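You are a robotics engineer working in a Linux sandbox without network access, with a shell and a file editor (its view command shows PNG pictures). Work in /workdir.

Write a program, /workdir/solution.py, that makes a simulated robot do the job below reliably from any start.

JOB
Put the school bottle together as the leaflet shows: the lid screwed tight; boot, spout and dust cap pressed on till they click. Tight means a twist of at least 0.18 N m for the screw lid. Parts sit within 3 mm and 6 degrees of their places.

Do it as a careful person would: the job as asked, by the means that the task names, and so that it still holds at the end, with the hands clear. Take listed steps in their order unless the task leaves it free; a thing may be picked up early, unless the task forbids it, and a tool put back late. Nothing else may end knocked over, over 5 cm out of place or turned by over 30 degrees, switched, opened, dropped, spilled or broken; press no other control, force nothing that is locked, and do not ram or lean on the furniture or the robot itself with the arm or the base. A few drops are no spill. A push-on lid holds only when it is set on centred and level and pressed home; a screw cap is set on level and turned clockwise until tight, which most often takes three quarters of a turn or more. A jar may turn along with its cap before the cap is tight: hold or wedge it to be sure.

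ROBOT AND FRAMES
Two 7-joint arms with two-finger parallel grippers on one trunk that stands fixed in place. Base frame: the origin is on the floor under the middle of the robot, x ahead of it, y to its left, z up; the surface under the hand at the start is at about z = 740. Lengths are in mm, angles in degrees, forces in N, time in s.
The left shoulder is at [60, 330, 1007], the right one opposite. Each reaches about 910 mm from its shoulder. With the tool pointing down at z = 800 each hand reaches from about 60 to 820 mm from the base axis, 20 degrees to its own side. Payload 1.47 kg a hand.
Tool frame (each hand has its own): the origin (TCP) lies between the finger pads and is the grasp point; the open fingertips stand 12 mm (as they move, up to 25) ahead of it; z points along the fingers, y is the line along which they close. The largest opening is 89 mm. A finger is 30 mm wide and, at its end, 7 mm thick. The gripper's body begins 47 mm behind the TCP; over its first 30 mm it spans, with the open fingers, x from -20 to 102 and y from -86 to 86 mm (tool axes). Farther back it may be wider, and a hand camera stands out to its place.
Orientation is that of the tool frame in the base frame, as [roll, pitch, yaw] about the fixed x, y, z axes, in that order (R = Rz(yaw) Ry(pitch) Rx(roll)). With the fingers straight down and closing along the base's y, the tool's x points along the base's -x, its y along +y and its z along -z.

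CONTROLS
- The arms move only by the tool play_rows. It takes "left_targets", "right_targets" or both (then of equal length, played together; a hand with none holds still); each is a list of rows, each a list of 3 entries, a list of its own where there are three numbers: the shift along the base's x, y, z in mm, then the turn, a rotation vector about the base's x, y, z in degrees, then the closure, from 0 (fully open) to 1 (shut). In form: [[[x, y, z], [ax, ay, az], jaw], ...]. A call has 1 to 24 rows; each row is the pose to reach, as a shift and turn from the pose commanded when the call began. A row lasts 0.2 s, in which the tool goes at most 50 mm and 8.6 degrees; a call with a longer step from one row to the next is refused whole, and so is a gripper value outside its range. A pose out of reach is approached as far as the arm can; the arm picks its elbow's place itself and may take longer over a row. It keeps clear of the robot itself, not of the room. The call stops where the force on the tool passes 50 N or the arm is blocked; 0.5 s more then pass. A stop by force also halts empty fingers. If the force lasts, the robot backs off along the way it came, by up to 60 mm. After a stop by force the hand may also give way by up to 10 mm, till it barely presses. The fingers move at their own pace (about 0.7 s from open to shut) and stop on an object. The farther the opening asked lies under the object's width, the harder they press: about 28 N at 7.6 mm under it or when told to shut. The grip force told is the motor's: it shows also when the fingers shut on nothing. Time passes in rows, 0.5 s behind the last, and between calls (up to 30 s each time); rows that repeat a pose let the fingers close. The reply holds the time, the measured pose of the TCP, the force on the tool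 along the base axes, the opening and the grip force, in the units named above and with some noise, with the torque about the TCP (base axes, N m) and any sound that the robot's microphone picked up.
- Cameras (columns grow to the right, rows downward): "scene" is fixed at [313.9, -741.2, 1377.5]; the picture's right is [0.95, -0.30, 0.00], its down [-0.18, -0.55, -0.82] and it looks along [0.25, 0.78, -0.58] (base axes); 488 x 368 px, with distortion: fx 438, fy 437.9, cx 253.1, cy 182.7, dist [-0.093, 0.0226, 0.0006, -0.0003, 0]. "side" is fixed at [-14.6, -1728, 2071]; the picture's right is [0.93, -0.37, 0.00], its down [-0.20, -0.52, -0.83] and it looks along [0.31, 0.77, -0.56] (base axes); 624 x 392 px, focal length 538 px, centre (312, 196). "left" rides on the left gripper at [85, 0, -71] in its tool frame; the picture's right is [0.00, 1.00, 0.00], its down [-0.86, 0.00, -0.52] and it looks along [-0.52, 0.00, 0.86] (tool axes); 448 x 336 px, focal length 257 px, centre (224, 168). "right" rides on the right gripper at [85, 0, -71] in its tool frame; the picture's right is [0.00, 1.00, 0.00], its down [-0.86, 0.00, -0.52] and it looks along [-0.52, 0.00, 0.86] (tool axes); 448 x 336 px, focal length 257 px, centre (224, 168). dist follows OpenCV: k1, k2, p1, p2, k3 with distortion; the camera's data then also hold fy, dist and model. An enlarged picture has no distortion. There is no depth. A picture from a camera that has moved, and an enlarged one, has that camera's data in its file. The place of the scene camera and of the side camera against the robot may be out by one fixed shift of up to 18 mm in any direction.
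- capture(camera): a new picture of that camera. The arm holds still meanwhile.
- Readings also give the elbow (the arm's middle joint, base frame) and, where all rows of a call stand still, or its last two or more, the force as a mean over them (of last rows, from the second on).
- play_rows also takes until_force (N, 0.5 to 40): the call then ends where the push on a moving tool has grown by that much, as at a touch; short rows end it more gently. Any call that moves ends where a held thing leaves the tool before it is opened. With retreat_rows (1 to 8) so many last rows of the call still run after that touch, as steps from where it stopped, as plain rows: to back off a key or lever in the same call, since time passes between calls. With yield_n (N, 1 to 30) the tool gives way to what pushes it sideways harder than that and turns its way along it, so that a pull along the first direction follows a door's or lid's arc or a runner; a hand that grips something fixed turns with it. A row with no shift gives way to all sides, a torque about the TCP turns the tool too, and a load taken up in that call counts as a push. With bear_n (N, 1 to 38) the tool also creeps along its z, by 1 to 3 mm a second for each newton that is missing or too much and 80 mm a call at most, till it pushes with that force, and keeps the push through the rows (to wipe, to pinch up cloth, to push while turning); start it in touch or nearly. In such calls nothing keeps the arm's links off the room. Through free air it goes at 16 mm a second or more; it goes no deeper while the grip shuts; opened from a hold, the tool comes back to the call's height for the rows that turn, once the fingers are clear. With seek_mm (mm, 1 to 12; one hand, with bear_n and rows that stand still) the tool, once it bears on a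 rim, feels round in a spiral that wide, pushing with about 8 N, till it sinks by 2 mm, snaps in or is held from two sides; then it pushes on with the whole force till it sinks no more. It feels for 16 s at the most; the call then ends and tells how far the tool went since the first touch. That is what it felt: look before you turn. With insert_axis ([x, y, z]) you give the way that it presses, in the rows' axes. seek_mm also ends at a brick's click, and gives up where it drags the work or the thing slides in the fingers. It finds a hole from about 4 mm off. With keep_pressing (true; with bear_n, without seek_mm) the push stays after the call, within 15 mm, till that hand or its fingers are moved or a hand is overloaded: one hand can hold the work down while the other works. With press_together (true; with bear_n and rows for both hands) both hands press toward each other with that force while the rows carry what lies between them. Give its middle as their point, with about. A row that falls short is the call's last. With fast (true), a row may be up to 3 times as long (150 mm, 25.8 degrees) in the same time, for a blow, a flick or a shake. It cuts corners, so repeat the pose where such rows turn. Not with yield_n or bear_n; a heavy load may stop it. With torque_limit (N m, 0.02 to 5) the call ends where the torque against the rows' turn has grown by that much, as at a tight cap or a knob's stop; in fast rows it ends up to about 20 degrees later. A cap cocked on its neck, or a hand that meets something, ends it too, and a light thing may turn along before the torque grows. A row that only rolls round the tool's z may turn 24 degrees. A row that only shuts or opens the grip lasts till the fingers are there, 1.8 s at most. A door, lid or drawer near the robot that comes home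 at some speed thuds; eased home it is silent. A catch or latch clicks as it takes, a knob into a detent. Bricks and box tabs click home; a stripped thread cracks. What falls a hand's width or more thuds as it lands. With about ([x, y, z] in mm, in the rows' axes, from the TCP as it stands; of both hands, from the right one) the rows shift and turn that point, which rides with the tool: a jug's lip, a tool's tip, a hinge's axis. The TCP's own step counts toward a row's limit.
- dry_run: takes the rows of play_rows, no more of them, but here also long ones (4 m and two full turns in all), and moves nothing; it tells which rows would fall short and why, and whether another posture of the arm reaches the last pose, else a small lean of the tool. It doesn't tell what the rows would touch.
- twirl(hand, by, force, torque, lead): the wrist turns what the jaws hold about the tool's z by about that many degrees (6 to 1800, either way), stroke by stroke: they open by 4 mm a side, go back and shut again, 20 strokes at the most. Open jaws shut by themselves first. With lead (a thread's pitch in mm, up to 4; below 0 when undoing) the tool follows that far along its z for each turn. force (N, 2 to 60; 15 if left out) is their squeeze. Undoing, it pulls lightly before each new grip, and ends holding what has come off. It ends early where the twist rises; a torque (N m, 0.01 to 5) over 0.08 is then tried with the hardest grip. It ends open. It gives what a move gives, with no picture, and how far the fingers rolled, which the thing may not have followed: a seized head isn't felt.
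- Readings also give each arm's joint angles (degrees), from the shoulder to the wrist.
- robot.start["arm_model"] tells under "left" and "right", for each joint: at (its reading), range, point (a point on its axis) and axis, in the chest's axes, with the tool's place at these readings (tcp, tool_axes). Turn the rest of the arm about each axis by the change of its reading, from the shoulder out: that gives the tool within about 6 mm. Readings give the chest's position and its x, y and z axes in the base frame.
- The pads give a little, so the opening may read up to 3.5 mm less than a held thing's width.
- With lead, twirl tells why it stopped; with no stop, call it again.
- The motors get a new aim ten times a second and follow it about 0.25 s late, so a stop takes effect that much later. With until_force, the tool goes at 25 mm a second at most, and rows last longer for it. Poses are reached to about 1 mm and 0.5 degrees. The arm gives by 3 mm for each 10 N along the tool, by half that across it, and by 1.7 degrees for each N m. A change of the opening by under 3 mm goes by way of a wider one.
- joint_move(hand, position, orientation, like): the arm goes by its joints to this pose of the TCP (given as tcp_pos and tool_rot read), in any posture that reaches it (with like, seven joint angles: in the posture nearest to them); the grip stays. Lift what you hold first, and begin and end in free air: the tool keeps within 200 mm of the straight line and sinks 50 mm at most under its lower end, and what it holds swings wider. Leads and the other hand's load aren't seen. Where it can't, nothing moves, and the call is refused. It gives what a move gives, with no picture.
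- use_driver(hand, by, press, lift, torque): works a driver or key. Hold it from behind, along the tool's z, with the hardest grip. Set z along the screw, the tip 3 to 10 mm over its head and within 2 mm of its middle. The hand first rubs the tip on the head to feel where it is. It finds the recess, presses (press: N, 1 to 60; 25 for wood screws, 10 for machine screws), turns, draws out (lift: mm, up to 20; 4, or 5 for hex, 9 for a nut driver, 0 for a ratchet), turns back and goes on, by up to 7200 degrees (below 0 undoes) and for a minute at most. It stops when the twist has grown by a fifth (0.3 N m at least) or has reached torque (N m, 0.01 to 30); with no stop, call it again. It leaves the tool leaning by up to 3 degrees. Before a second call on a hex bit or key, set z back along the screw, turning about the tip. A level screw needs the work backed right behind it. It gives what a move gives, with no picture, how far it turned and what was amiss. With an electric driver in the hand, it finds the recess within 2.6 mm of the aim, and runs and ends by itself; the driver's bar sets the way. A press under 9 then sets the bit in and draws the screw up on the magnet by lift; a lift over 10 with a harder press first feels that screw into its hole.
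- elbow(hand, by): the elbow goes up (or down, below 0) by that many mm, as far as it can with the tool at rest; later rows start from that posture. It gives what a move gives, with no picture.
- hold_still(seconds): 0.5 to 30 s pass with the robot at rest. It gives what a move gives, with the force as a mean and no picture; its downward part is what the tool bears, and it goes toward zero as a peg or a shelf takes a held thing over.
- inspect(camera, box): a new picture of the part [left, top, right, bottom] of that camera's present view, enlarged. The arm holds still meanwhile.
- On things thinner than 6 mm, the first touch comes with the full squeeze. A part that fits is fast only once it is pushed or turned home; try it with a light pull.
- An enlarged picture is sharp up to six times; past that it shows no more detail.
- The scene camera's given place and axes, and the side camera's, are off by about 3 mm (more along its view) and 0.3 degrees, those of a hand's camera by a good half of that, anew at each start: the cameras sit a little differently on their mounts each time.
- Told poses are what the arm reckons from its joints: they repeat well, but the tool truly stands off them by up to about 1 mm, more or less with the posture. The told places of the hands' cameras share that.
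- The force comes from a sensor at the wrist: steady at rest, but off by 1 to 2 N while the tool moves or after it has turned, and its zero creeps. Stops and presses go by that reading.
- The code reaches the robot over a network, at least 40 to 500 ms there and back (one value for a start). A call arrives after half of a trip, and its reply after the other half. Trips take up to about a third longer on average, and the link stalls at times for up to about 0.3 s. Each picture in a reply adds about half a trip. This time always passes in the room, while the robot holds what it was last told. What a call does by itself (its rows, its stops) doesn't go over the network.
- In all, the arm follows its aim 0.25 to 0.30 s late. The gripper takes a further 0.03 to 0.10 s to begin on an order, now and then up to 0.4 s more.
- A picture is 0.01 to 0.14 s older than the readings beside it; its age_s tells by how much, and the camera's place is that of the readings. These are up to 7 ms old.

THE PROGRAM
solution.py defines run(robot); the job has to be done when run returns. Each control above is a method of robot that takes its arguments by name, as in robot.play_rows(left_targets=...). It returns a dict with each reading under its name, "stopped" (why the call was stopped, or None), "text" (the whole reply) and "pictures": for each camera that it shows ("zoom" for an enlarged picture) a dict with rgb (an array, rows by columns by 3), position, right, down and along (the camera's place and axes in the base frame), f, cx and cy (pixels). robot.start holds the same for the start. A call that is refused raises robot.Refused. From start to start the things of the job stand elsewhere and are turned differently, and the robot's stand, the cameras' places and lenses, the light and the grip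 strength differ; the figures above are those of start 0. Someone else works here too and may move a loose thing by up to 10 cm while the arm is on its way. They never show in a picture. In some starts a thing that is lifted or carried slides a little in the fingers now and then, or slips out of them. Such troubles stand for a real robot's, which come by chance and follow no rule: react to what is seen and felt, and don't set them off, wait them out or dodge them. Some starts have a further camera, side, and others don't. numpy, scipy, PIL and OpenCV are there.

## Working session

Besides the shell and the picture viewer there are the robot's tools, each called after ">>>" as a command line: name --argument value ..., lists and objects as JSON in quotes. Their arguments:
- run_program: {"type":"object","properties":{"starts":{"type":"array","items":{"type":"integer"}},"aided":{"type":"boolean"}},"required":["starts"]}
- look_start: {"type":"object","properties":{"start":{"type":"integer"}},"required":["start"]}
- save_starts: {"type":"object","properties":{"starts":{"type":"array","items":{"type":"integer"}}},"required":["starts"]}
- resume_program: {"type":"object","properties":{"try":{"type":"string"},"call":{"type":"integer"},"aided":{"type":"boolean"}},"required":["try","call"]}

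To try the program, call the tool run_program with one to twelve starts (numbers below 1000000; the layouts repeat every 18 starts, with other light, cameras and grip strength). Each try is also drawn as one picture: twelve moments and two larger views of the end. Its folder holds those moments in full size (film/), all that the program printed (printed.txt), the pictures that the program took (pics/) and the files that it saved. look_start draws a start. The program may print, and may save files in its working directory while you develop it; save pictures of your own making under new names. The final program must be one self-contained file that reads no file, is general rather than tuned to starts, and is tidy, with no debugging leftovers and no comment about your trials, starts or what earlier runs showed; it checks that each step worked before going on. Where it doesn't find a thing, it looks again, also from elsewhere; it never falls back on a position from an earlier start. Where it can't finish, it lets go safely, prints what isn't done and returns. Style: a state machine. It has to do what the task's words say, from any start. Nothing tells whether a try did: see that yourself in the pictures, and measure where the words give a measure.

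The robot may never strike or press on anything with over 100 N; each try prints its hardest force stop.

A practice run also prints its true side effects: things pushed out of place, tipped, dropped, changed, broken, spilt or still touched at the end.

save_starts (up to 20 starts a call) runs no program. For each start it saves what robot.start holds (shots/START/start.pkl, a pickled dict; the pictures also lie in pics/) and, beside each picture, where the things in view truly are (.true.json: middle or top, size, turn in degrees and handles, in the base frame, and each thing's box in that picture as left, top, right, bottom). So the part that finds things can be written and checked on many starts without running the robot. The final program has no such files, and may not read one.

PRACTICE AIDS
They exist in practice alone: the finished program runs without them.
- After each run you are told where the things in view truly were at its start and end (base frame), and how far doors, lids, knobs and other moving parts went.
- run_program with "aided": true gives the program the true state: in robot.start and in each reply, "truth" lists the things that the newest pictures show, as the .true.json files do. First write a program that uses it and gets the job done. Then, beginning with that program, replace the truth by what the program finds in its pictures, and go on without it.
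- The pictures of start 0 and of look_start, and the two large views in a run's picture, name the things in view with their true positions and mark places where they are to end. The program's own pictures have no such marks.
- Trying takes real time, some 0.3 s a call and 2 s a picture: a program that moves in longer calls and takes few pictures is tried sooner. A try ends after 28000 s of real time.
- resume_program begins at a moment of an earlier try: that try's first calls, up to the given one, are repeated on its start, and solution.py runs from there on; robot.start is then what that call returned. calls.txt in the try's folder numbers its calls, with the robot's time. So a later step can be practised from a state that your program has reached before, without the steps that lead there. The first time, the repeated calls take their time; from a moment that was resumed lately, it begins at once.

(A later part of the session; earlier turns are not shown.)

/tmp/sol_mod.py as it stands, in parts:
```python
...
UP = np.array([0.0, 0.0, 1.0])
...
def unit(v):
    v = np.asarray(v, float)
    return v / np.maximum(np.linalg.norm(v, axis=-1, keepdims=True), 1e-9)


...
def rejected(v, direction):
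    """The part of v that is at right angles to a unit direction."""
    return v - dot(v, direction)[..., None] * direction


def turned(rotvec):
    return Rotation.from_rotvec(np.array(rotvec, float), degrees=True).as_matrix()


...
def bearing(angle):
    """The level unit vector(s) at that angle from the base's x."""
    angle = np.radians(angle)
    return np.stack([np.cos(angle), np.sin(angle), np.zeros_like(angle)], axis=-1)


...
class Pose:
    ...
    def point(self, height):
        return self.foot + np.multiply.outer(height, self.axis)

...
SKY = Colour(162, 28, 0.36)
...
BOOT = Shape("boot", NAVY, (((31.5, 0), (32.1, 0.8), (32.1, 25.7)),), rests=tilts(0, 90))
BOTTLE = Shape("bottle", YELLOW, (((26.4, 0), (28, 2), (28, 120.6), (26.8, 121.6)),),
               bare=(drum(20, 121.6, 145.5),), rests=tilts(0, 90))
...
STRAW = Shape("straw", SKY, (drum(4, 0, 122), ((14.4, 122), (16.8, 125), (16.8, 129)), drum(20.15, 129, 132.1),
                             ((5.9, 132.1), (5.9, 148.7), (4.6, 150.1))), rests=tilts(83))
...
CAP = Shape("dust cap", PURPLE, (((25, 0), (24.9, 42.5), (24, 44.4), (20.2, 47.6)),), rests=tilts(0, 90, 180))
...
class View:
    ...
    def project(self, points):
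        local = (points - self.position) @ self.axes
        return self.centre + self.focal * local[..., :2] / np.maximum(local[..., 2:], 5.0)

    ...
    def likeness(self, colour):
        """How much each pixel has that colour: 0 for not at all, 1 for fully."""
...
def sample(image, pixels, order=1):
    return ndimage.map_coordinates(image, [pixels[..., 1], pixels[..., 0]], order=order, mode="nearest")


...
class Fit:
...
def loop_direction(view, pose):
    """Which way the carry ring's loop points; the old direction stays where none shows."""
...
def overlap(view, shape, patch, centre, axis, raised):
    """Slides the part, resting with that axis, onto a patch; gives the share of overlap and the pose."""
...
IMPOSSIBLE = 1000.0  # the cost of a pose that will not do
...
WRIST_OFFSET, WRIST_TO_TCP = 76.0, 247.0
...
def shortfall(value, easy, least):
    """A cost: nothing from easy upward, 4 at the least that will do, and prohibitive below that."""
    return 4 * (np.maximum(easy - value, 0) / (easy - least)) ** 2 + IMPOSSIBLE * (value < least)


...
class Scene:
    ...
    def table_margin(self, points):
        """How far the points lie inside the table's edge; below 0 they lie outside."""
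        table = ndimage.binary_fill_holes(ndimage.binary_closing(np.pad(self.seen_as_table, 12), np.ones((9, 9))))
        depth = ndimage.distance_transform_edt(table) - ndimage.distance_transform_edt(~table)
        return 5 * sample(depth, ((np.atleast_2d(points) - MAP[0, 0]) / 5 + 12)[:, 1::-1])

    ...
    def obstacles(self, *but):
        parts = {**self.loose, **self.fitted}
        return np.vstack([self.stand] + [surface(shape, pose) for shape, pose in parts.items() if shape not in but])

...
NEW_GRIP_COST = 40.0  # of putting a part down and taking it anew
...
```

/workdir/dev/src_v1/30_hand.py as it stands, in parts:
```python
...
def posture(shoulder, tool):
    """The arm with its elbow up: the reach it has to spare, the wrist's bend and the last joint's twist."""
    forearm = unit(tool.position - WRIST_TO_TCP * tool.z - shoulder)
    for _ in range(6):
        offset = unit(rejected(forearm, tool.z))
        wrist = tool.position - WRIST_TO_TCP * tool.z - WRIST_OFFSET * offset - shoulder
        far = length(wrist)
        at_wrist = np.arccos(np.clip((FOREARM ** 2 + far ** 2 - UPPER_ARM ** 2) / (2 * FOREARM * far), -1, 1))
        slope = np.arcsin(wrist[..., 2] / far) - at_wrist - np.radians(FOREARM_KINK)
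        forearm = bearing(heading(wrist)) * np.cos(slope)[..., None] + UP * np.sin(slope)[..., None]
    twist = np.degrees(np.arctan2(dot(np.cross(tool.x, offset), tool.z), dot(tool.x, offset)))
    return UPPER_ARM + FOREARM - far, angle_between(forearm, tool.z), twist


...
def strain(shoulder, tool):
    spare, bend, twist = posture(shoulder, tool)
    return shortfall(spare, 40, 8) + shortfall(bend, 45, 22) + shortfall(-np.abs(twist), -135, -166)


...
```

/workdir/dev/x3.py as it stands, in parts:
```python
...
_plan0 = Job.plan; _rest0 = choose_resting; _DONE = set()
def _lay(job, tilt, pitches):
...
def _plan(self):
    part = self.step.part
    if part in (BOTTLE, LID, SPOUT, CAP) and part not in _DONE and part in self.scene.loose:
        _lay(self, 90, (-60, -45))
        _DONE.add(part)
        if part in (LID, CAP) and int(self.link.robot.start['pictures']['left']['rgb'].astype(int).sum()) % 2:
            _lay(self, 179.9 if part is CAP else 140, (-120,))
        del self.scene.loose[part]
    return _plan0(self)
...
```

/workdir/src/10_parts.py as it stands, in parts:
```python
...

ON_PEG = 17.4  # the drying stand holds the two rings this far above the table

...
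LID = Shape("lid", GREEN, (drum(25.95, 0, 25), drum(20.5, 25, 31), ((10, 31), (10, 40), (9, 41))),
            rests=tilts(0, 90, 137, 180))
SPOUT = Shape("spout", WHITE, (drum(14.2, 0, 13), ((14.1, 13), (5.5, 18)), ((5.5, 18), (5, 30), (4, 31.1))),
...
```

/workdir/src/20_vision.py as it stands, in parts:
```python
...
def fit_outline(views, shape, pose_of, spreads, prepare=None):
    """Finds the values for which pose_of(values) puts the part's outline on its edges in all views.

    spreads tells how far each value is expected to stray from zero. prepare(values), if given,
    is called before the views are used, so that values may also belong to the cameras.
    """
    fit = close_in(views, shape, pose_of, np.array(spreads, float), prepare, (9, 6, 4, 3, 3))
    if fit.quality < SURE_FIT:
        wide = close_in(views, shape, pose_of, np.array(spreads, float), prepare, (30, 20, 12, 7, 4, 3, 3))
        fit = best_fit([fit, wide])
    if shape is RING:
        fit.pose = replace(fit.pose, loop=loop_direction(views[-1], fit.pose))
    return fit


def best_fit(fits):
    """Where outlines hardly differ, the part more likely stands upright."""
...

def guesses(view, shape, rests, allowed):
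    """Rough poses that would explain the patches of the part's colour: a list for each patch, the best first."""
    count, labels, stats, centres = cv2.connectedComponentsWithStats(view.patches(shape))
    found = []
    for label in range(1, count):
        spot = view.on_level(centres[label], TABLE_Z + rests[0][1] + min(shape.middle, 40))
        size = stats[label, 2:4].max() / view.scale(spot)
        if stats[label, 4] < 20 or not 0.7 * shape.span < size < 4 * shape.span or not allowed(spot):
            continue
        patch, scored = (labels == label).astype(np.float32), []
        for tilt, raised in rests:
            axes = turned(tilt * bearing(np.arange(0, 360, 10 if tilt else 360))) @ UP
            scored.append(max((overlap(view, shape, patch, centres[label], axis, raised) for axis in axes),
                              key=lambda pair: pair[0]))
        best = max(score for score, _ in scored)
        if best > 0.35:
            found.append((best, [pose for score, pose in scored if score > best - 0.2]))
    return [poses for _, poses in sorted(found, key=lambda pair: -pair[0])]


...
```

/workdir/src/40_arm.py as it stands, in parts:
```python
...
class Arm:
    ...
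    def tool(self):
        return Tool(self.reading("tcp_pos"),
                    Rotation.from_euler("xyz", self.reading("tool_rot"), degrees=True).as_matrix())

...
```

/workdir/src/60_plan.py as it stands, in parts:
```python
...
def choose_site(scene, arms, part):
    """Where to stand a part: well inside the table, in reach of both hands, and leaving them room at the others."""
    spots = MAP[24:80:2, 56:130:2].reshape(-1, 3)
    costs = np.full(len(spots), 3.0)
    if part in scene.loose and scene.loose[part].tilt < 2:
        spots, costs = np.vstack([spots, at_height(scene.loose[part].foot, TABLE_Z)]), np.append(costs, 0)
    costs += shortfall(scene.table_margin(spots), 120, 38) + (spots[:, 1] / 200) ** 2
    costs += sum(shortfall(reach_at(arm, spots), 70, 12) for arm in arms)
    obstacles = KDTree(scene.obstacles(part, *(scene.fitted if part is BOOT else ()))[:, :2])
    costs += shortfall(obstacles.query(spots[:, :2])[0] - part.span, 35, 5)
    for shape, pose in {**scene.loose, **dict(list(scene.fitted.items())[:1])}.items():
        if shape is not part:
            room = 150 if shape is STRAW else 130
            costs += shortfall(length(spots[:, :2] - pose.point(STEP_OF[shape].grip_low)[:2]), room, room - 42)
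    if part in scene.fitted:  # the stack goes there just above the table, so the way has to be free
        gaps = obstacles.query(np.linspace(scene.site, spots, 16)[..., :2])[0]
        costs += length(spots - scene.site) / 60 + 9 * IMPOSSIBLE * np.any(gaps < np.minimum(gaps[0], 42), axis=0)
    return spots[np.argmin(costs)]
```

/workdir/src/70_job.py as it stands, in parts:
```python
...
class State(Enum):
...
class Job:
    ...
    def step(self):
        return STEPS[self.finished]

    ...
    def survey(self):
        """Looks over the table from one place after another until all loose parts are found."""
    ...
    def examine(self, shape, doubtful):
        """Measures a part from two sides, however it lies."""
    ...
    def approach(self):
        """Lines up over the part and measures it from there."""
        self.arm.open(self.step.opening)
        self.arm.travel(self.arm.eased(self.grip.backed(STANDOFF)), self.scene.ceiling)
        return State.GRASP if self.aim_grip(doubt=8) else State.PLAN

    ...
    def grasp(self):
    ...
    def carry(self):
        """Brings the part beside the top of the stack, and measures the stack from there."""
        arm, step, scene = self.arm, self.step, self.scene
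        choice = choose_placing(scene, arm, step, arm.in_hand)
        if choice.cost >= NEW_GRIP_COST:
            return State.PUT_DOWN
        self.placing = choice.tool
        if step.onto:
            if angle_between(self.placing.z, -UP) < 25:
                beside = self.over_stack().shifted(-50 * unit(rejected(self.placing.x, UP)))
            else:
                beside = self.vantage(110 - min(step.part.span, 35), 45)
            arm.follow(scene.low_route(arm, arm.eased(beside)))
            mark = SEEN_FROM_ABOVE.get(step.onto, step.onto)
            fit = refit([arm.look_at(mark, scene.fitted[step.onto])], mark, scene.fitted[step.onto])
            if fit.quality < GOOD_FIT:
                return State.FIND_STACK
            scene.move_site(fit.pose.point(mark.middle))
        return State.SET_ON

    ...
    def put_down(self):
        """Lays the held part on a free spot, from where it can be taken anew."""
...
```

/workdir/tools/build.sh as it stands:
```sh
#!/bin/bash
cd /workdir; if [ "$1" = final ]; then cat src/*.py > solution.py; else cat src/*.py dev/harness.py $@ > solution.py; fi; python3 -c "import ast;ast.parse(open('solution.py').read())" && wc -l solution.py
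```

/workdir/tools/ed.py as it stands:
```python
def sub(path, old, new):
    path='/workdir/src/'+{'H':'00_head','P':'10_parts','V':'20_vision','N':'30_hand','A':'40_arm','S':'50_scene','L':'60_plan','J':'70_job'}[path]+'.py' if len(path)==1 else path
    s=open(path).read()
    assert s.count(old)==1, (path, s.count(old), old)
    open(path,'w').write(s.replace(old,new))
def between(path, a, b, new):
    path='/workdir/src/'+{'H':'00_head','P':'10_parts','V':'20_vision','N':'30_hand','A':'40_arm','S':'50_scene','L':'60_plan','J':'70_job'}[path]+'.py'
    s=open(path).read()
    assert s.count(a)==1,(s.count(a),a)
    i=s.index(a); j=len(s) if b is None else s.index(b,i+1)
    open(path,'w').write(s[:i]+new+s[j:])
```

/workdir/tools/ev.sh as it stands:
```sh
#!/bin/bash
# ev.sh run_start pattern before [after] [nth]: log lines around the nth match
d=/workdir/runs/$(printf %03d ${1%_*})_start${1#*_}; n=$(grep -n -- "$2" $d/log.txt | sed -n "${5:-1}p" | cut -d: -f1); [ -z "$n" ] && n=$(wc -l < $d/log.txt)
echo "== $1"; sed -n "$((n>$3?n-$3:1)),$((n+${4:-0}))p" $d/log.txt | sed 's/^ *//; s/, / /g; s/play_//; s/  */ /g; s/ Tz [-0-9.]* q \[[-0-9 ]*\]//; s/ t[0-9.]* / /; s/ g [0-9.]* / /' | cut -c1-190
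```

>>> run_program --starts '[3,5,6,10]' --aided true

```text
start 3: the program ran to its end; ended at 361 s after 267 calls; force stops 0; side effects: sb bottle on the floor; picture: runs/022_start3/film.png
truly, at the start (base frame, mm): bottle boot middle [488.0, 103.0, 753.0], turned -91.0 degrees; carry ring middle [489.0, -260.0, 762.0], turned -180.0 degrees; drinking straw middle [481.0, -351.0, 753.0], turned -81.0 degrees; sealing ring middle [578.0, -260.0, 760.0], turned 90.0 degrees; school bottle middle [606.0, -63.0, 813.0], turned 45.0 degrees; screw lid middle [585.0, 34.0, 761.0], turned 174.0 degrees; drinking spout middle [470.0, -110.0, 755.0], turned 7.0 degrees; dust cap middle [555.0, -148.0, 764.0], turned 178.0 degrees; drying stand middle [573.0, -260.0, 770.0], turned -90.0 degrees
truly, at the end (base frame, mm): bottle boot middle [494.0, 60.0, 753.0], turned -93.0 degrees; carry ring middle [489.0, -260.0, 762.0], turned -180.0 degrees; drinking straw middle [481.0, -351.0, 753.0], turned -81.0 degrees; sealing ring middle [578.0, -260.0, 760.0], turned 90.0 degrees; school bottle middle [352.0, 164.0, 28.0], turned -35.0 degrees; screw lid middle [591.0, 32.0, 761.0], turned 177.0 degrees; drinking spout middle [470.0, -110.0, 755.0], turned 7.0 degrees; dust cap middle [555.0, -148.0, 764.0], turned 178.0 degrees
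[laid bottle 90]; FIND_STACK: the parts that are put together are not seen standing; APPROACH: the bottle is not seen where it was; SURVEY: the bottle is nowhere to be seen x2; Not done: bottle, carry ring, straw, sealing ring, lid, spout, dust cap.

start 5: the program ran to its end; ended at 467 s after 331 calls; force stops 0; side effects: sb bottle on the floor; sb hood on the floor; picture: runs/022_start5/film.png
truly, at the start (base frame, mm): bottle boot middle [346.0, -198.0, 753.0], turned 107.0 degrees; carry ring middle [452.0, -179.0, 762.0], turned -180.0 degrees; drinking straw middle [339.0, -46.0, 751.0], turned 62.0 degrees; sealing ring middle [541.0, -178.0, 760.0], turned 90.0 degrees; school bottle middle [567.0, 171.0, 813.0], turned 177.0 degrees; screw lid middle [338.0, 63.0, 761.0], turned -39.0 degrees; drinking spout middle [587.0, -41.0, 755.0], turned -49.0 degrees; dust cap middle [413.0, 176.0, 764.0], turned -66.0 degrees; drying stand middle [536.0, -178.0, 770.0], turned -90.0 degrees
truly, at the end (base frame, mm): bottle boot middle [481.0, 100.0, 753.0], turned 38.0 degrees; carry ring middle [452.0, -179.0, 762.0], turned -180.0 degrees; drinking straw middle [339.0, -46.0, 751.0], turned 62.0 degrees; sealing ring middle [541.0, -178.0, 760.0], turned 90.0 degrees; school bottle middle [287.0, 163.0, 28.0], turned -160.0 degrees; screw lid middle [338.0, 63.0, 761.0], turned -39.0 degrees; drinking spout middle [587.0, -41.0, 755.0], turned -49.0 degrees; dust cap middle [293.0, 24.0, 25.0], turned 9.0 degrees
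CALIBRATE: the views of the dust cap do not agree; [laid bottle 90]; FIND_STACK: the parts that are put together are not seen standing; APPROACH: the bottle is not seen where it was; SURVEY: the bottle is nowhere to be seen x2; Not done: bottle, carry ring, straw, sealing ring, lid, spout, dust cap.

start 6: the program ran to its end; ended at 410 s after 314 calls; force stops 0; side effects: sb bottle on the floor; picture: runs/022_start6/film.png
truly, at the start (base frame, mm): bottle boot middle [439.0, 237.0, 753.0], turned 26.0 degrees; carry ring middle [450.0, -145.0, 762.0], turned -175.0 degrees; drinking straw middle [634.0, -118.0, 753.0], turned -130.0 degrees; sealing ring middle [539.0, -136.0, 760.0], turned 95.0 degrees; school bottle middle [433.0, 4.0, 813.0], turned 104.0 degrees; screw lid middle [718.0, 15.0, 761.0], turned 169.0 degrees; drinking spout middle [617.0, 116.0, 755.0], turned 74.0 degrees; dust cap middle [554.0, 87.0, 764.0], turned 176.0 degrees; drying stand middle [534.0, -137.0, 770.0], turned -85.0 degrees; bottle leaflet middle [883.0, 42.0, 873.0], turned -84.0 degrees
truly, at the end (base frame, mm): bottle boot middle [431.0, 198.0, 753.0], turned 18.0 degrees; carry ring middle [454.0, -148.0, 762.0], turned -161.0 degrees; drinking straw middle [634.0, -118.0, 753.0], turned -130.0 degrees; sealing ring middle [539.0, -137.0, 760.0], turned 96.0 degrees; school bottle middle [351.0, 218.0, 28.0], turned 61.0 degrees; screw lid middle [718.0, 15.0, 761.0], turned 169.0 degrees; drinking spout middle [617.0, 116.0, 755.0], turned 74.0 degrees; dust cap middle [554.0, 87.0, 764.0], turned 176.0 degrees
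[laid bottle 90]; FIND_STACK: the parts that are put together are not seen standing x2; APPROACH: the bottle is not seen where it was x2; SURVEY: the bottle is nowhere to be seen; Not done: bottle, carry ring, straw, sealing ring, lid, spout, dust cap.

start 10: the program ran to its end; ended at 1155 s after 779 calls; force stops 0; side effects: none; picture: runs/022_start10/film.png
truly, at the start (base frame, mm): bottle boot middle [551.0, 87.0, 753.0], turned 147.0 degrees; carry ring middle [423.0, -40.0, 762.0], turned -175.0 degrees; drinking straw middle [689.0, -118.0, 753.0], turned 41.0 degrees; sealing ring middle [512.0, -33.0, 760.0], turned 95.0 degrees; school bottle middle [693.0, 69.0, 813.0], turned 131.0 degrees; screw lid middle [707.0, 202.0, 761.0], turned -133.0 degrees; drinking spout middle [496.0, 163.0, 755.0], turned 81.0 degrees; dust cap middle [408.0, 93.0, 764.0], turned 32.0 degrees; drying stand middle [507.0, -33.0, 770.0], turned -85.0 degrees
truly, at the end (base frame, mm): bottle boot middle [531.0, 66.0, 753.0], turned 114.0 degrees; carry ring middle [520.0, 75.0, 871.0], turned 142.0 degrees; drinking straw middle [531.0, 66.0, 837.0], turned 96.0 degrees; sealing ring middle [532.0, 66.0, 896.0], turned 72.0 degrees; school bottle middle [531.0, 66.0, 818.0], turned 114.0 degrees; screw lid middle [531.0, 66.0, 897.0], turned -140.0 degrees; drinking spout middle [531.0, 66.0, 924.0], turned -158.0 degrees; dust cap middle [531.0, 66.0, 926.0], turned 166.0 degrees; heat knob middle [538.0, -610.0, 749.0], turned -40.0 degrees
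[laid bottle 90]; APPROACH: the left hand does not reach where it should; FIND_STACK: the parts that are put together are not seen standing; APPROACH: the bottle is not seen where it was; PLAN: the lid is not seen where it was; [laid lid 90]; [laid lid 140]; The lid bears 0.32 N m.; [laid spout 90]; [laid dust cap 90]; PLAN: no hand finds room or reach for the dust cap; MAKE_ROOM: there is no better place for the bottle; The bottle is put together.
```

```bash
cd /workdir && cat > tools/after.sh <<'E'
#!/bin/bash
# after.sh run_start pattern n [regex]: state lines, prints and fits after the first match
d=/workdir/runs/$(printf %03d ${1%_*})_start${1#*_}; echo "== $1"
sed -n "/$2/,\$p" $d/log.txt | grep -E "${4:-^[A-Z]|fit}" | head -$3 | sed 's/^ *//; s/  */ /g; s/ d \[[^]]*\]//; s/ Tz [-0-9.]* q \[[-0-9, ]*\]//; s/, / /g' | cut -c1-150
E
chmod +x tools/after.sh; tools/after.sh 22_3 "laid bottle" 30 '^[A-Z]|bottle q0.[3-9]|bottle q0.0'; tools/after.sh 22_6 "laid bottle" 26 '^[A-Z]|bottle q0.[3-9]'
```

```text
== 22_3
PRINT [laid bottle 90]
PLAN bottle left #89 t116.7
SURVEY bottle left #89 t116.7
fit43 #96 bottle q0.92 n262 at [390. -5.8 768.2] tilt 90.1 err [-23. 3.2 0.2] true tilt 90
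PLAN bottle right #107 t138.9
APPROACH bottle right #107 t138.9
fit60 #112 bottle q0.86 n210 at [391.5 -7.2 768. ] tilt 90.3 err [-21.5 1.8 -0. ] true tilt 90
GRASP bottle right #112 t148.1
fit61 #115 bottle q0.92 n214 at [391.1 -7.1 767.7] tilt 90.7 err [-21.9 1.9 -0.3] true tilt 90
CARRY bottle right #118 t156.2
FIND_STACK bottle right #120 t160.1
CARRY bottle right #125 t164.4
FIND_STACK bottle right #127 t167.3
PRINT FIND_STACK: the parts that are put together are not seen standing
PUT_DOWN bottle right #135 t173.6
PLAN bottle right #146 t184.8
APPROACH bottle right #149 t193.8
fit65 #152 bottle q0.00 n176 at [390. -20. 812.8] tilt 0.0 err [ 38. -184. 784.8] true tilt 90
PRINT APPROACH: the bottle is not seen where it was
RECOVER bottle right #152 t198.1
FIND_STACK bottle right #155 t201.4
SURVEY bottle right #158 t203.5
PRINT SURVEY: the bottle is nowhere to be seen
RECOVER bottle left #202 t273.4
CHECK bottle left #205 t276.6
FIND_STACK bottle left #209 t280.6
SURVEY bottle left #215 t283.9
PRINT SURVEY: the bottle is nowhere to be seen
GIVE_UP bottle left #262 t355.4
LET_GO bottle left #262 t355.4
== 22_6
PRINT [laid bottle 90]
PLAN bottle left #116 t159.3
SURVEY bottle left #116 t159.3
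fit46 #124 bottle q0.32 n197 at [440.1 58.5 812.8] tilt 0.0 err [22.1 40.5 44.8] true tilt 90
fit47 #124 bottle q0.94 n223 at [417.9 18.8 768.4] tilt 90.9 err [-0.1 0.8 0.4] true tilt 90
PLAN bottle right #135 t185.3
APPROACH bottle left #136 t189.7
fit63 #141 bottle q0.86 n207 at [417.4 18. 768.7] tilt 89.7 err [-0.6 0. 0.7] true tilt 90
GRASP bottle left #141 t197.1
fit64 #144 bottle q0.88 n218 at [417.4 17.6 768.6] tilt 89.8 err [-0.6 -0.4 0.6] true tilt 90
CARRY bottle left #151 t209.4
FIND_STACK bottle left #153 t212.7
CARRY bottle left #160 t217.7
FIND_STACK bottle left #162 t220.3
PRINT FIND_STACK: the parts that are put together are not seen standing
PUT_DOWN bottle left #170 t226.6
PLAN bottle left #193 t249.5
APPROACH bottle left #197 t259.0
PRINT APPROACH: the bottle is not seen where it was
RECOVER bottle left #200 t263.1
FIND_STACK bottle left #203 t266.6
SURVEY bottle left #206 t268.4
fit70 #210 bottle q0.35 n210 at [462.1 32.7 812.8] tilt 0.0 err [16.1 43.7 44.8] true tilt 90
fit71 #210 bottle q0.93 n225 at [446.5 -10. 768.3] tilt 90.5 err [0.5 1. 0.3] true tilt 90
PLAN bottle right #220 t281.4
APPROACH bottle left #221 t285.0
```

```bash
cd /workdir/tools && python3 F.py 22_3:43,60,61,62 22_6:47,63,64,65; ./after.sh 22_6 "^PUT_DOWN" 26 . | cut -c1-110
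```

```text
== 22_6
PUT_DOWN bottle left #99 t139.2
#100 t144.2 l play_21 [424.8 -40.6 869.9] [-174.5 30.7 -111.6] w 55.6 g 27.5 F [-0.7 0.4 0.4]
#101 t145.5 l play_3 [425.1 -42.7 798.1] [180.0 29.7 -120.0] w 55.6 g 27.7 F [-0.4 0.1 0.2]
#102 t146.3 l play_1 [425.4 -42.7 796.4] [180.0 29.7 -120.0] w 55.6 g 28.3 F [-0.6 0.4 0.0]
#103 t147.2 l play_1 [425.0 -42.5 794.4] [179.8 30.1 -120.6] w 55.6 g 27.4 F [-0.8 0.6 0.3]
#104 t148.0 l play_1 [425.4 -42.5 791.7] [179.8 30.0 -120.1] w 55.6 g 27.3 F [-0.4 0.1 0.3]
#105 t148.8 l play_1 [425.3 -42.4 790.0] [179.7 30.0 -120.1] w 55.6 g 27.9 F [-0.7 0.5 0.7]
#106 t149.7 l play_1 [425.3 -42.5 788.3] [-179.7 30.1 -119.9] w 55.6 g 27.6 F [-0.4 0.3 0.4]
#107 t150.5 l play_1 [425.5 -42.7 785.5] [-179.7 30.1 -119.9] w 55.6 g 28.1 F [-0.4 0.3 0.1]
#108 t151.4 l play_1 [425.4 -43.0 784.1] [179.7 29.8 -120.1] w 55.6 g 28.4 F [-0.9 0.5 0.1]
#109 t152.2 l play_1 [425.5 -42.9 782.5] [179.7 29.8 -120.1] w 55.6 g 27.2 F [-0.6 0.4 0.1]
#110 t153.1 l play_1 [425.5 -42.8 781.1] [-179.7 29.9 -119.9] w 55.6 g 27.7 F [-0.8 0.7 0.1]
#111 t153.9 l play_1 [425.4 -42.8 779.7] [-179.7 29.9 -119.9] w 55.6 g 27.5 F [-0.7 0.0 0.1]
#112 t154.8 l play_1 [425.5 -42.5 778.4] [-179.7 29.9 -119.9] w 55.6 g 27.9 F [-0.3 0.3 0.2]
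#113 t155.6 l play_1 [425.9 -42.7 778.4] [179.9 29.8 -120.0] w 55.6 g 28.0 F [-0.6 1.0 5.3]
#114 t156.4 l play_1 [425.8 -42.7 778.5] [179.7 29.8 -120.2] w 55.6 g 27.4 F [-0.8 0.5 1.9]
#115 t157.7 l play_1 [426.0 -41.7 778.4] [179.7 29.8 -120.2] w 73.3 g 0.1 F [-0.5 0.4 1.4]
#116 t159.3 l play_5 [408.0 -72.2 839.0] [179.7 29.8 -120.2] w 73.3 g 0.1 F [-0.5 0.5 1.4]
PRINT [laid bottle 90]
PLAN bottle left #116 t159.3
SURVEY bottle left #116 t159.3
#117 t160.2 l play_1 [408.3 -72.5 848.9] [179.7 29.8 -120.2] w 73.3 g 0.1 F [-0.7 0.5 0.9]
#118 t163.8 l play_15 [300.0 469.7 1079.4] [179.7 0.0 -27.2] w 73.3 g 0.0 F [0.2 0.4 0.5]
#119 t165.2 l elbow0 [299.8 469.6 1080.4] [-179.9 0.0 -27.2] w 73.3 g 0.1 F [0.3 0.9 1.2] !! left hand out of 
#120 t169.7 l joint0 [299.7 469.5 1080.4] [-179.7 0.0 -27.3] w 73.3 g 0.0 F [0.0 0.7 0.4]
#121 t170.7 l play_1 [299.8 469.4 1080.4] [-179.7 0.0 -27.3] w 88.8 g 0.1 F [0.1 0.6 0.5]
```

View /workdir/view/a.png

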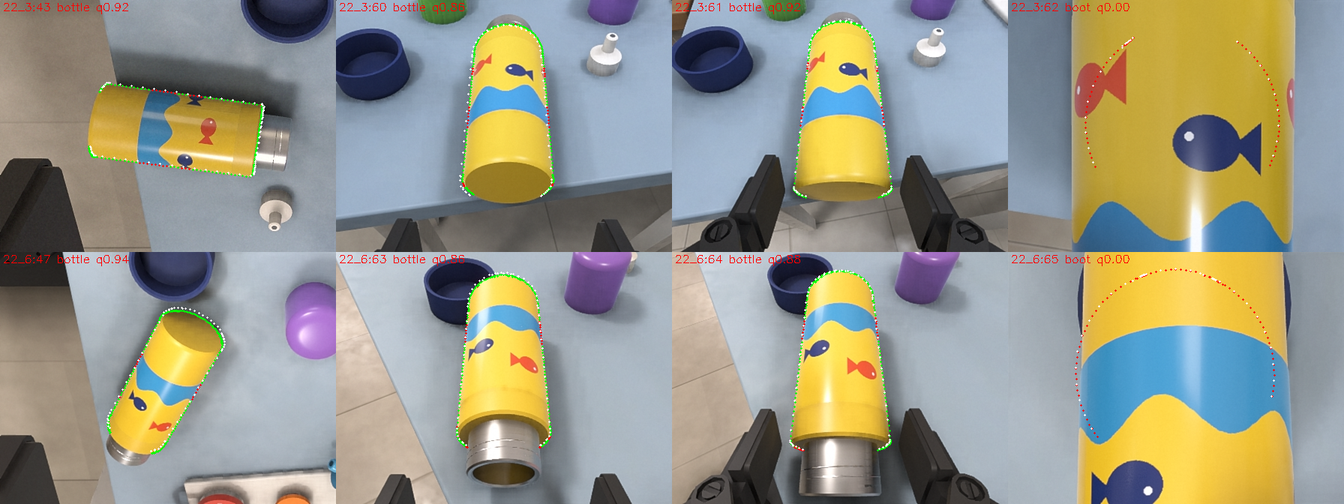

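```bash
cd /workdir/tools && grep -B9 -m1 "does not reach" ../runs/022_start10/log.txt | sed 's/  */ /g; s/, / /g; s/ g .* Tz [-0-9.]*//' | cut -c1-190; ./after.sh 22_10 "laid dust" 26 '^[A-Z]|cap q0.[3-9]|cap q1'
```

```text
 #131 t209.5 r play_8 [301.0 -468.9 1078.7] [179.9 0.4 -127.8] w 89.0 q [-8 -40 -14 132 -9 87 108]
APPROACH bottle left #131 t209.5
 #132 t210.8 l play_1 [300.0 469.8 1079.7] [180.0 0.0 89.9] w 73.0 q [-6 -41 -15 132 -10 88 71]
 #133 t214.8 l play_18 [256.3 -84.7 894.2] [165.9 -48.6 39.0] w 73.0 q [-27 -39 104 124 -13 54 120] !! left hand out of reach approached as far as the arm can: row 15 (row 15: the arm would 
 #134 t215.7 l play_4 [256.5 -84.5 894.7] [165.7 -48.4 39.1] w 73.0 q [-26 -39 104 124 -13 53 120] !! left hand out of reach approached as far as the arm can: row 1 (row 1: the arm would mee
 #135 t216.6 l play_4 [256.5 -84.6 894.7] [165.7 -48.5 39.1] w 73.0 q [-26 -39 104 124 -13 53 120] !! left hand out of reach approached as far as the arm can: row 1 (row 1: the arm would mee
 #136 t217.6 l play_4 [256.5 -84.6 894.7] [165.7 -48.5 39.1] w 73.0 q [-26 -39 104 124 -13 53 120] !! left hand out of reach approached as far as the arm can: row 1 (row 1: the arm would mee
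 #137 t218.5 l play_4 [256.5 -84.6 894.7] [165.7 -48.5 39.1] w 73.0 q [-26 -39 104 124 -13 53 120] !! left hand out of reach approached as far as the arm can: row 1 (row 1: the arm would mee
 #138 t219.4 l play_4 [256.5 -84.6 894.7] [165.7 -48.5 39.1] w 73.0 q [-26 -39 104 124 -13 53 120] !! left hand out of reach approached as far as the arm can: row 1 (row 1: the arm would mee
PRINT APPROACH: the left hand does not reach where it should
== 22_10
PRINT [laid dust cap 90]
PRINT PLAN: no hand finds room or reach for the dust cap
MAKE_ROOM dust cap right #702 t1034.3
PRINT MAKE_ROOM: there is no better place for the bottle
RECOVER dust cap right #702 t1034.3
FIND_STACK dust cap right #705 t1038.2
SURVEY dust cap right #710 t1041.8
fit203 #715 dust cap q0.66 n216 at [438.6 147.9 765.1] tilt 90.5 err [ 1.6 -1.1 0.1] true tilt 90
fit204 #715 dust cap q0.30 n222 at [433.6 146.1 763.8] tilt 180.0 err [-3.4 -2.9 -1.2] true tilt 90
fit205 #722 dust cap q0.60 n443 at [440.1 146.4 764.6] tilt 95.2 err [ 3.1 -2.6 -0.4] true tilt 90
fit206 #722 dust cap q0.33 n472 at [439.5 147.2 766.2] tilt 4.7 err [ 2.5 -1.8 1.2] true tilt 90
fit207 #722 dust cap q0.94 n451 at [438.1 148.6 763.9] tilt 89.7 err [ 1.1 -0.4 -1.1] true tilt 90
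fit208 #722 dust cap q0.59 n441 at [440.1 146.4 764.7] tilt 95.6 err [ 3.1 -2.6 -0.3] true tilt 90
fit209 #722 dust cap q0.93 n452 at [438.1 148.6 763.9] tilt 89.7 err [ 1.1 -0.4 -1.1] true tilt 90
fit210 #722 dust cap q0.95 n448 at [438.1 148.6 763.8] tilt 89.1 err [ 1.1 -0.4 -1.2] true tilt 90
fit211 #722 dust cap q0.60 n443 at [440.1 146.4 764.7] tilt 95.5 err [ 3.1 -2.6 -0.3] true tilt 90
fit212 #722 dust cap q0.61 n445 at [440.1 146.4 764.8] tilt 95.8 err [ 3.1 -2.6 -0.2] true tilt 90
PLAN dust cap right #729 t1087.9
APPROACH dust cap right #729 t1087.9
fit213 #734 dust cap q0.94 n212 at [438.8 147.6 763.7] tilt 90.2 err [ 1.8 -1.4 -1.3] true tilt 90
GRASP dust cap right #734 t1097.2
fit214 #737 dust cap q0.93 n190 at [438.5 147.5 763.8] tilt 89.3 err [ 1.5 -1.5 -1.2] true tilt 90
CARRY dust cap right #740 t1106.4
SET_ON dust cap right #742 t1110.0
fit216 #744 dust cap q0.68 n196 at [531.3 67.6 985.3] tilt 0.6 err [ 0.3 2.6 -1.7] true tilt 0
CHECK dust cap right #772 t1140.8
```

```bash
cd /workdir/tools && ./after.sh 22_10 "laid lid 90" 24 '^[A-Z]|lid q0.[5-9]|lid q1' | cut -c1-100; cat > e.py <<'E'
from ed import *
sub('V','''        fit.pose = replace(fit.pose, loop=loop_direction(views[-1], fit.pose))
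    return fit
''','''        fit.pose = replace(fit.pose, loop=loop_direction(views[-1], fit.pose))
    if shape is BOTTLE and fit.pose.tilt > 45:
        fit.pose = right_way_round(views[-1], fit.pose)
    return fit
''')
sub('V','''def guesses(''','''def right_way_round(view, pose):
    """The outline of the bottle's body is the same from either end, but its blue wave lies nearer the foot."""
    facing = BOTTLE.radius * unit(rejected(view.position - pose.foot, pose.axis))
    ways = pose, Pose(pose.point(BOTTLE.pieces[0][-1][1]), -pose.axis)
    return max(ways, key=lambda way: sample(view.likeness(SKY), view.project(way.point(WAVE_HEIGHTS) + facing)).sum())


def guesses(''')
sub('P','ON_PEG = 17.4','WAVE_HEIGHTS = np.arange(28, 52)  # of the print on the bottle\nON_PEG = 17.4')
between('V','''        for tilt, raised in rests:
            axes''','        best = max(score','''        for tilt, raised in rests:
            for yaws in np.split(np.arange(0, 360, 10), 2) if tilt % 180 else [np.zeros(1)]:
                scored.append(max((overlap(view, shape, patch, centres[label], axis, raised)
                                   for axis in turned(tilt * bearing(yaws)) @ UP), key=lambda pair: pair[0]))
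''')
sub('N','''    return shortfall(spare, 40, 8) + shortfall(bend, 45, 22) + shortfall(-np.abs(twist), -135, -166)''','''    wrist = tool.position - WRIST_TO_TCP * tool.z
    off_trunk = np.maximum(wrist[..., 0], np.sign(shoulder[1]) * wrist[..., 1] + 50)
    return (shortfall(spare, 40, 8) + shortfall(bend, 45, 22) + shortfall(-np.abs(twist), -135, -166)
            + shortfall(off_trunk, 300, 210))''')
sub('J','''        if choice.cost >= NEW_GRIP_COST:
''','''        blocks_view = step.part is BOTTLE and arm.in_hand.axis[0] < -0.35
        if blocks_view or choice.cost >= NEW_GRIP_COST:
''')
sub('L','''    costs += shortfall(scene.table_margin(spots), 120, 38) + (spots[:, 1] / 200) ** 2
''','''    footprint = part.span if part is STRAW else 35
    margins = scene.table_margin(spots) - footprint
    costs += shortfall(margins, 85, 3) + 9 * IMPOSSIBLE * (margins < 0) + (spots[:, 1] / 200) ** 2
''')
sub('L','''    costs += shortfall(obstacles.query(spots[:, :2])[0] - part.span, 35, 5)
''','''    gaps = obstacles.query(spots[:, :2])[0] - footprint
    costs += shortfall(gaps, 35, 5) + 9 * IMPOSSIBLE * (gaps < 0)
''')
E
python3 e.py
```

```text
== 22_10
PRINT [laid lid 90]
APPROACH lid left #471 t667.2
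fit161 #477 lid q0.88 n208 at [ 456.2 -127.8 765.6] tilt 89.7 err [-0.8 1.2 -0.4] true tilt 90
GRASP lid left #477 t674.4
fit162 #480 lid q0.79 n213 at [ 456.5 -128.4 766. ] tilt 90.0 err [-0.5 0.6 -0. ] true tilt 90
fit164 #480 lid q0.79 n212 at [ 456.5 -128.4 766. ] tilt 90.0 err [-0.5 0.6 0. ] true tilt 90
PUT_DOWN lid left #486 t687.0
PRINT [laid lid 140]
PLAN lid left #502 t704.2
SURVEY lid left #502 t704.2
fit167 #508 lid q0.55 n206 at [ 461. -142.9 760.5] tilt 0.0 err [ 1. -12.9 -0.5] true tilt 141
fit168 #508 lid q0.57 n193 at [ 462.5 -118. 765.8] tilt 89.9 err [ 2.5 12. 4.8] true tilt 141
fit169 #508 lid q0.89 n198 at [ 463.4 -133.4 761.1] tilt 134.5 err [ 3.4 -3.4 0.1] true tilt 141
PLAN lid right #515 t723.7
APPROACH lid right #515 t723.7
fit177 #520 lid q0.98 n176 at [ 460.6 -128.4 761.3] tilt 140.7 err [0.6 1.6 0.3] true tilt 141
GRASP lid right #520 t734.5
fit178 #523 lid q0.96 n168 at [ 460.5 -128.5 761.3] tilt 140.9 err [0.5 1.5 0.3] true tilt 141
CARRY lid right #526 t743.8
SET_ON lid right #528 t748.3
fit180 #531 lid q0.78 n167 at [529.6 67.5 955.2] tilt 0.6 err [0.6 1.5 1.2] true tilt 1
CHECK lid right #555 t781.3
fit181 #559 lid q0.97 n259 at [530.1 67.4 902.5] tilt 1.1 err [ 0.1 0.4 -0.5] true tilt 0
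PLAN lid right #559 t787.6
```

```bash
cd /workdir && sed -i 's/tilts(0, 90, 137, 180)/tilts(0, 90, 141, 180)/' src/10_parts.py && sed -i "s/if part in (LID, CAP) and int.*:/if part in (CAP, SPOUT):/; s/179.9 if part is CAP else 140, (-120,)/179.9 if part is CAP else 120, (-120, -112, -105) if part is CAP else (-90, 90)/" dev/x3.py && tools/build.sh dev/x3.py
```

```text
1811 solution.py
```

>>> run_program --starts '[3,5,6]' --aided true

```text
start 3: the program ran to its end; ended at 1059 s after 794 calls; force stops 0; side effects: sb hood on the floor; picture: runs/023_start3/film.png
truly, at the start (base frame, mm): bottle boot middle [488.0, 103.0, 753.0], turned -91.0 degrees; carry ring middle [489.0, -260.0, 762.0], turned -180.0 degrees; drinking straw middle [481.0, -351.0, 753.0], turned -81.0 degrees; sealing ring middle [578.0, -260.0, 760.0], turned 90.0 degrees; school bottle middle [606.0, -63.0, 813.0], turned 45.0 degrees; screw lid middle [585.0, 34.0, 761.0], turned 174.0 degrees; drinking spout middle [470.0, -110.0, 755.0], turned 7.0 degrees; dust cap middle [555.0, -148.0, 764.0], turned 178.0 degrees; drying stand middle [573.0, -260.0, 770.0], turned -90.0 degrees
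truly, at the end (base frame, mm): bottle boot middle [490.0, 59.0, 753.0], turned -105.0 degrees; carry ring middle [477.0, 63.0, 871.0], turned 166.0 degrees; drinking straw middle [489.0, 59.0, 837.0], turned 140.0 degrees; sealing ring middle [489.0, 60.0, 896.0], turned 132.0 degrees; school bottle middle [490.0, 59.0, 818.0], turned -42.0 degrees; screw lid middle [490.0, 59.0, 897.0], turned -127.0 degrees; drinking spout middle [490.0, 59.0, 924.0], turned 177.0 degrees; dust cap middle [250.0, 634.0, 24.0], turned 170.0 degrees
[laid bottle 90]; [laid lid 90]; The lid bears 0.27 N m.; [laid spout 90]; [laid spout 120]; PLAN: the dust cap is not seen where it was; [laid dust cap 90]; PLAN: no hand finds room or reach forced; SURVEY: the dust cap has slipped; PUT_DOWN: stopped in row 3 (left hand): the held thing left the tool; SURVEY: the dust cap is nowhere to be seen x2; Not done: dust cap.

start 5: the program ran to its end; ended at 1054 s after 784 calls; force stops 0; side effects: none; picture: runs/023_start5/film.png
truly, at the start (base frame, mm): bottle boot middle [346.0, -198.0, 753.0], turned 107.0 degrees; carry ring middle [452.0, -179.0, 762.0], turned -180.0 degrees; drinking straw middle [339.0, -46.0, 751.0], turned 62.0 degrees; sealing ring middle [541.0, -178.0, 760.0], turned 90.0 degrees; school bottle middle [567.0, 171.0, 813.0], turned 177.0 degrees; screw lid middle [338.0, 63.0, 761.0], turned -39.0 degrees; drinking spout middle [587.0, -41.0, 755.0], turned -49.0 degrees; dust cap middle [413.0, 176.0, 764.0], turned -66.0 degrees; drying stand middle [536.0, -178.0, 770.0], turned -90.0 degrees
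truly, at the end (base frame, mm): bottle boot middle [488.0, 53.0, 753.0], turned 44.0 degrees; carry ring middle [475.0, 52.0, 871.0], turned -179.0 degrees; drinking straw middle [489.0, 52.0, 837.0], turned -16.0 degrees; sealing ring middle [489.0, 52.0, 896.0], turned 99.0 degrees; school bottle middle [488.0, 53.0, 818.0], turned 156.0 degrees; screw lid middle [488.0, 53.0, 897.0], turned 89.0 degrees; drinking spout middle [488.0, 53.0, 924.0], turned 22.0 degrees; dust cap middle [488.0, 53.0, 926.0], turned -57.0 degrees
[laid bottle 90]; CARRY: stopped in row 14 (left hand): the held thing left the tool; [laid lid 90]; CHECK: the lid is loose, 5.6 mm above its place, tilted by 6; The lid bears 0.46 N m.; [laid spout 90]; PLAN: something keeps the left hand off its aim; [laid dust cap 90]; PLAN: no hand finds room or reach forced; MAKE_ROOM: there is no better place for the bottle; The bottle is put together.

start 6: the program ran to its end; ended at 933 s after 704 calls; force stops 0; side effects: none; picture: runs/023_start6/film.png
truly, at the start (base frame, mm): bottle boot middle [439.0, 237.0, 753.0], turned 26.0 degrees; carry ring middle [450.0, -145.0, 762.0], turned -175.0 degrees; drinking straw middle [634.0, -118.0, 753.0], turned -130.0 degrees; sealing ring middle [539.0, -136.0, 760.0], turned 95.0 degrees; school bottle middle [433.0, 4.0, 813.0], turned 104.0 degrees; screw lid middle [718.0, 15.0, 761.0], turned 169.0 degrees; drinking spout middle [617.0, 116.0, 755.0], turned 74.0 degrees; dust cap middle [554.0, 87.0, 764.0], turned 176.0 degrees; drying stand middle [534.0, -137.0, 770.0], turned -85.0 degrees; bottle leaflet middle [883.0, 42.0, 873.0], turned -84.0 degrees
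truly, at the end (base frame, mm): bottle boot middle [442.0, 138.0, 753.0], turned 19.0 degrees; carry ring middle [429.0, 140.0, 871.0], turned 168.0 degrees; drinking straw middle [442.0, 138.0, 837.0], turned -41.0 degrees; sealing ring middle [442.0, 138.0, 896.0], turned 116.0 degrees; school bottle middle [442.0, 138.0, 818.0], turned -68.0 degrees; screw lid middle [442.0, 138.0, 897.0], turned 44.0 degrees; drinking spout middle [442.0, 138.0, 924.0], turned 105.0 degrees; dust cap middle [442.0, 138.0, 926.0], turned -70.0 degrees; heat knob middle [538.0, -660.0, 749.0], turned -40.0 degrees
[laid bottle 90]; [laid lid 90]; The lid bears 0.34 N m.; [laid spout 90]; [laid spout 120]; [laid dust cap 90]; PLAN: no hand finds room or reach forced; MAKE_ROOM: there is no better place for the bottle; The bottle is put together.
```

```bash
cd /workdir && tools/ev.sh 23_5 "something keeps" 12 0 1 | cut -c1-150; tools/ev.sh 23_5 "lid is loose" 45 0 1 | grep -E "fit|^[A-Z]|^#..[05]" | cut -c1-150; cat > dev/x4.py <<'E'

def _plan(self):
    if CAP not in _DONE:
        _DONE.add(CAP); self.scene.site = self.scene.loose[BOOT].foot
        for k, tilt in ((7, 179.9), (5, 179.9)):
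            self.finished = k
            _lay(self, 90, (-60, -45)); _lay(self, tilt, (120, 125))
            self.survey()
            self.examine(self.step.part, Fit(self.scene.loose[self.step.part], None, 0, 0))
            for _ in range(2):
                if self.scene.loose[self.step.part].tilt < 10: break
                _plan0(self)
                if self.approach() is not State.GRASP: _plan0(self); self.approach()
                self.grasp(); self.put_down()
        return State.FINISH
    return State.FINISH
Job.plan = _plan
E
tools/build.sh dev/x3.py dev/x4.py
```

```text
== 23_5
fit184 #566 spout q1.00 n117 at [417.9 -59.7 751. ] tilt 117.9 d [-0.2 0. -0.3 0. -0.1 0.5] err [-0.1 0.3 0. ] true tilt 118
APPROACH spout left #566 t764.6
#567 l 1 [411.8 -50.3 841.1] [179.8 0.3 -10.4] w 45.6 F [0.4 0.6 0.5]
#568 l 4 [412.1 -50.2 966.4] [179.8 0.3 -10.4] w 45.6 F [0.5 0.5 -0.4]
#569 l 4 [458.4 -66.8 965.7] [-179.7 27.7 -9.2] w 45.6 F [0.3 -0.1 -0.1]
#570 l 4 [458.8 -66.6 825.1] [-179.7 27.7 -9.1] w 45.6 F [0.4 0.0 0.1]
fit185 #571 spout q0.84 n153 at [417.8 -59.4 751.1] tilt 117.7 d [-0.1 0.3 0.1 -0. -0.2 -0. ] err [-0.2 0.6 0.1] true tilt 118
GRASP spout left #571 t770.7
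#572 l 1 [455.2 -65.4 816.7] [-179.7 27.7 -9.1] w 45.6 F [0.3 0.0 0.1]
#573 l 12 [430.3 -61.8 767.7] [-179.9 27.5 -9.2] w 45.6 F [0.7 0.4 5.1]
fit186 #574 spout q0.87 n149 at [418. -59.6 751.1] tilt 117.3 d [ 0.2 -0.2 0. -0.1 -0.3 0.1] err [0. 0.4 0.1] true tilt 118
#575 l 1 [430.0 -61.9 767.7] [-179.9 27.1 -9.1] w 46.0 F [2.5 1.0 7.0]
PRINT PLAN: something keeps the left hand off its aim
fit162 #425 lid q0.78 n211 at [424.4 -56. 767.9] tilt 89.3 d [-0.2 -0.3 0.1 -0.1 -0.2 -0.6] err [ 1.4 -1. 1.9] true tilt 90
fit163 #425 lid q0.28 n169 at [419.7 -50.6 760.5] tilt 0.0 d [ 4.3 -1.2 0. -0. 0. 0. ] err [-3.3 4.4 -5.5] true tilt 90
fit164 #425 lid q0.79 n209 at [424.4 -56. 767.8] tilt 89.3 d [ 1. -0.6 1.8 -0.4 -0.5 -0.1] err [ 1.4 -1. 1.8] true tilt 90
fit165 #425 lid q0.26 n205 at [414.1 -50.4 766.5] tilt 91.1 d [-0.8 -0.5 0.5 -0.2 -1.1 -0.7] err [-8.9 4.6 0.5] true tilt 90
fit166 #425 lid q0.42 n177 at [419.2 -52.8 761.4] tilt 142.0 d [-0.5 -0.4 -0.2 1. 0.5 2.4] err [-3.8 2.2 -4.6] true tilt 90
fit167 #425 lid q0.36 n168 at [419.5 -45.8 759.6] tilt 139.4 d [ 0.5 0.2 -2. 1.6 0.1 0.7] err [-3.5 9.2 -6.4] true tilt 90
fit168 #425 lid q0.36 n168 at [420. -52.3 760.5] tilt 180.0 d [-0.4 0.4 -0. 0. 0. -0. ] err [-3. 2.7 -5.5] true tilt 90
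CARRY lid right #429 t551.1
#430 r 14 [533.7 42.1 989.0] [179.9 0.0 170.0] w 51.1 F [-0.2 -0.3 -0.3]
fit169 #431 sealing ring q1.00 n113 at [488.7 50.3 896.1] tilt 0.0 d [-0.3 1. 0.1 -0. -0. 0. ] err [-0.3 -0.7 0.1] true tilt 0
SET_ON lid right #431 t554.6
fit170 #434 lid q0.52 n212 at [488.5 52.4 953.7] tilt 1.3 d [-0.8 0. 1.6 0.1 1.1 -0. ] err [ 1.5 -1.6 0.7] true tilt 2
#435 r 5 [490.2 44.1 950.5] [-180.0 29.9 -79.8] w 51.1 F [-0.1 0.1 -0.3]
#440 r 1 [490.0 43.8 940.5] [-179.9 29.8 -80.3] w 51.1 F [0.1 -0.1 -0.1]
#445 r 1 [489.8 43.7 928.1] [179.9 30.0 -80.1] w 51.1 F [0.1 0.1 -0.4]
#450 r 1 [489.9 44.1 922.9] [-179.8 30.1 -79.6] w 51.1 F [0.4 -0.2 3.7]
#455 r 5 [496.0 9.1 982.8] [-179.8 30.2 -80.0] w 69.2 F [0.0 0.0 -0.2]
CHECK lid right #455 t583.4
fit171 #459 lid q0.84 n311 at [487.7 52. 909.1] tilt 6.5 d [-0.9 1.7 5.6 -5. -4.1 0. ] err [ 0.7 -1. 0.1] true tilt 11
PRINT CHECK: the lid is loose 5.6 mm above its place tilted by 6
1828 solution.py
```

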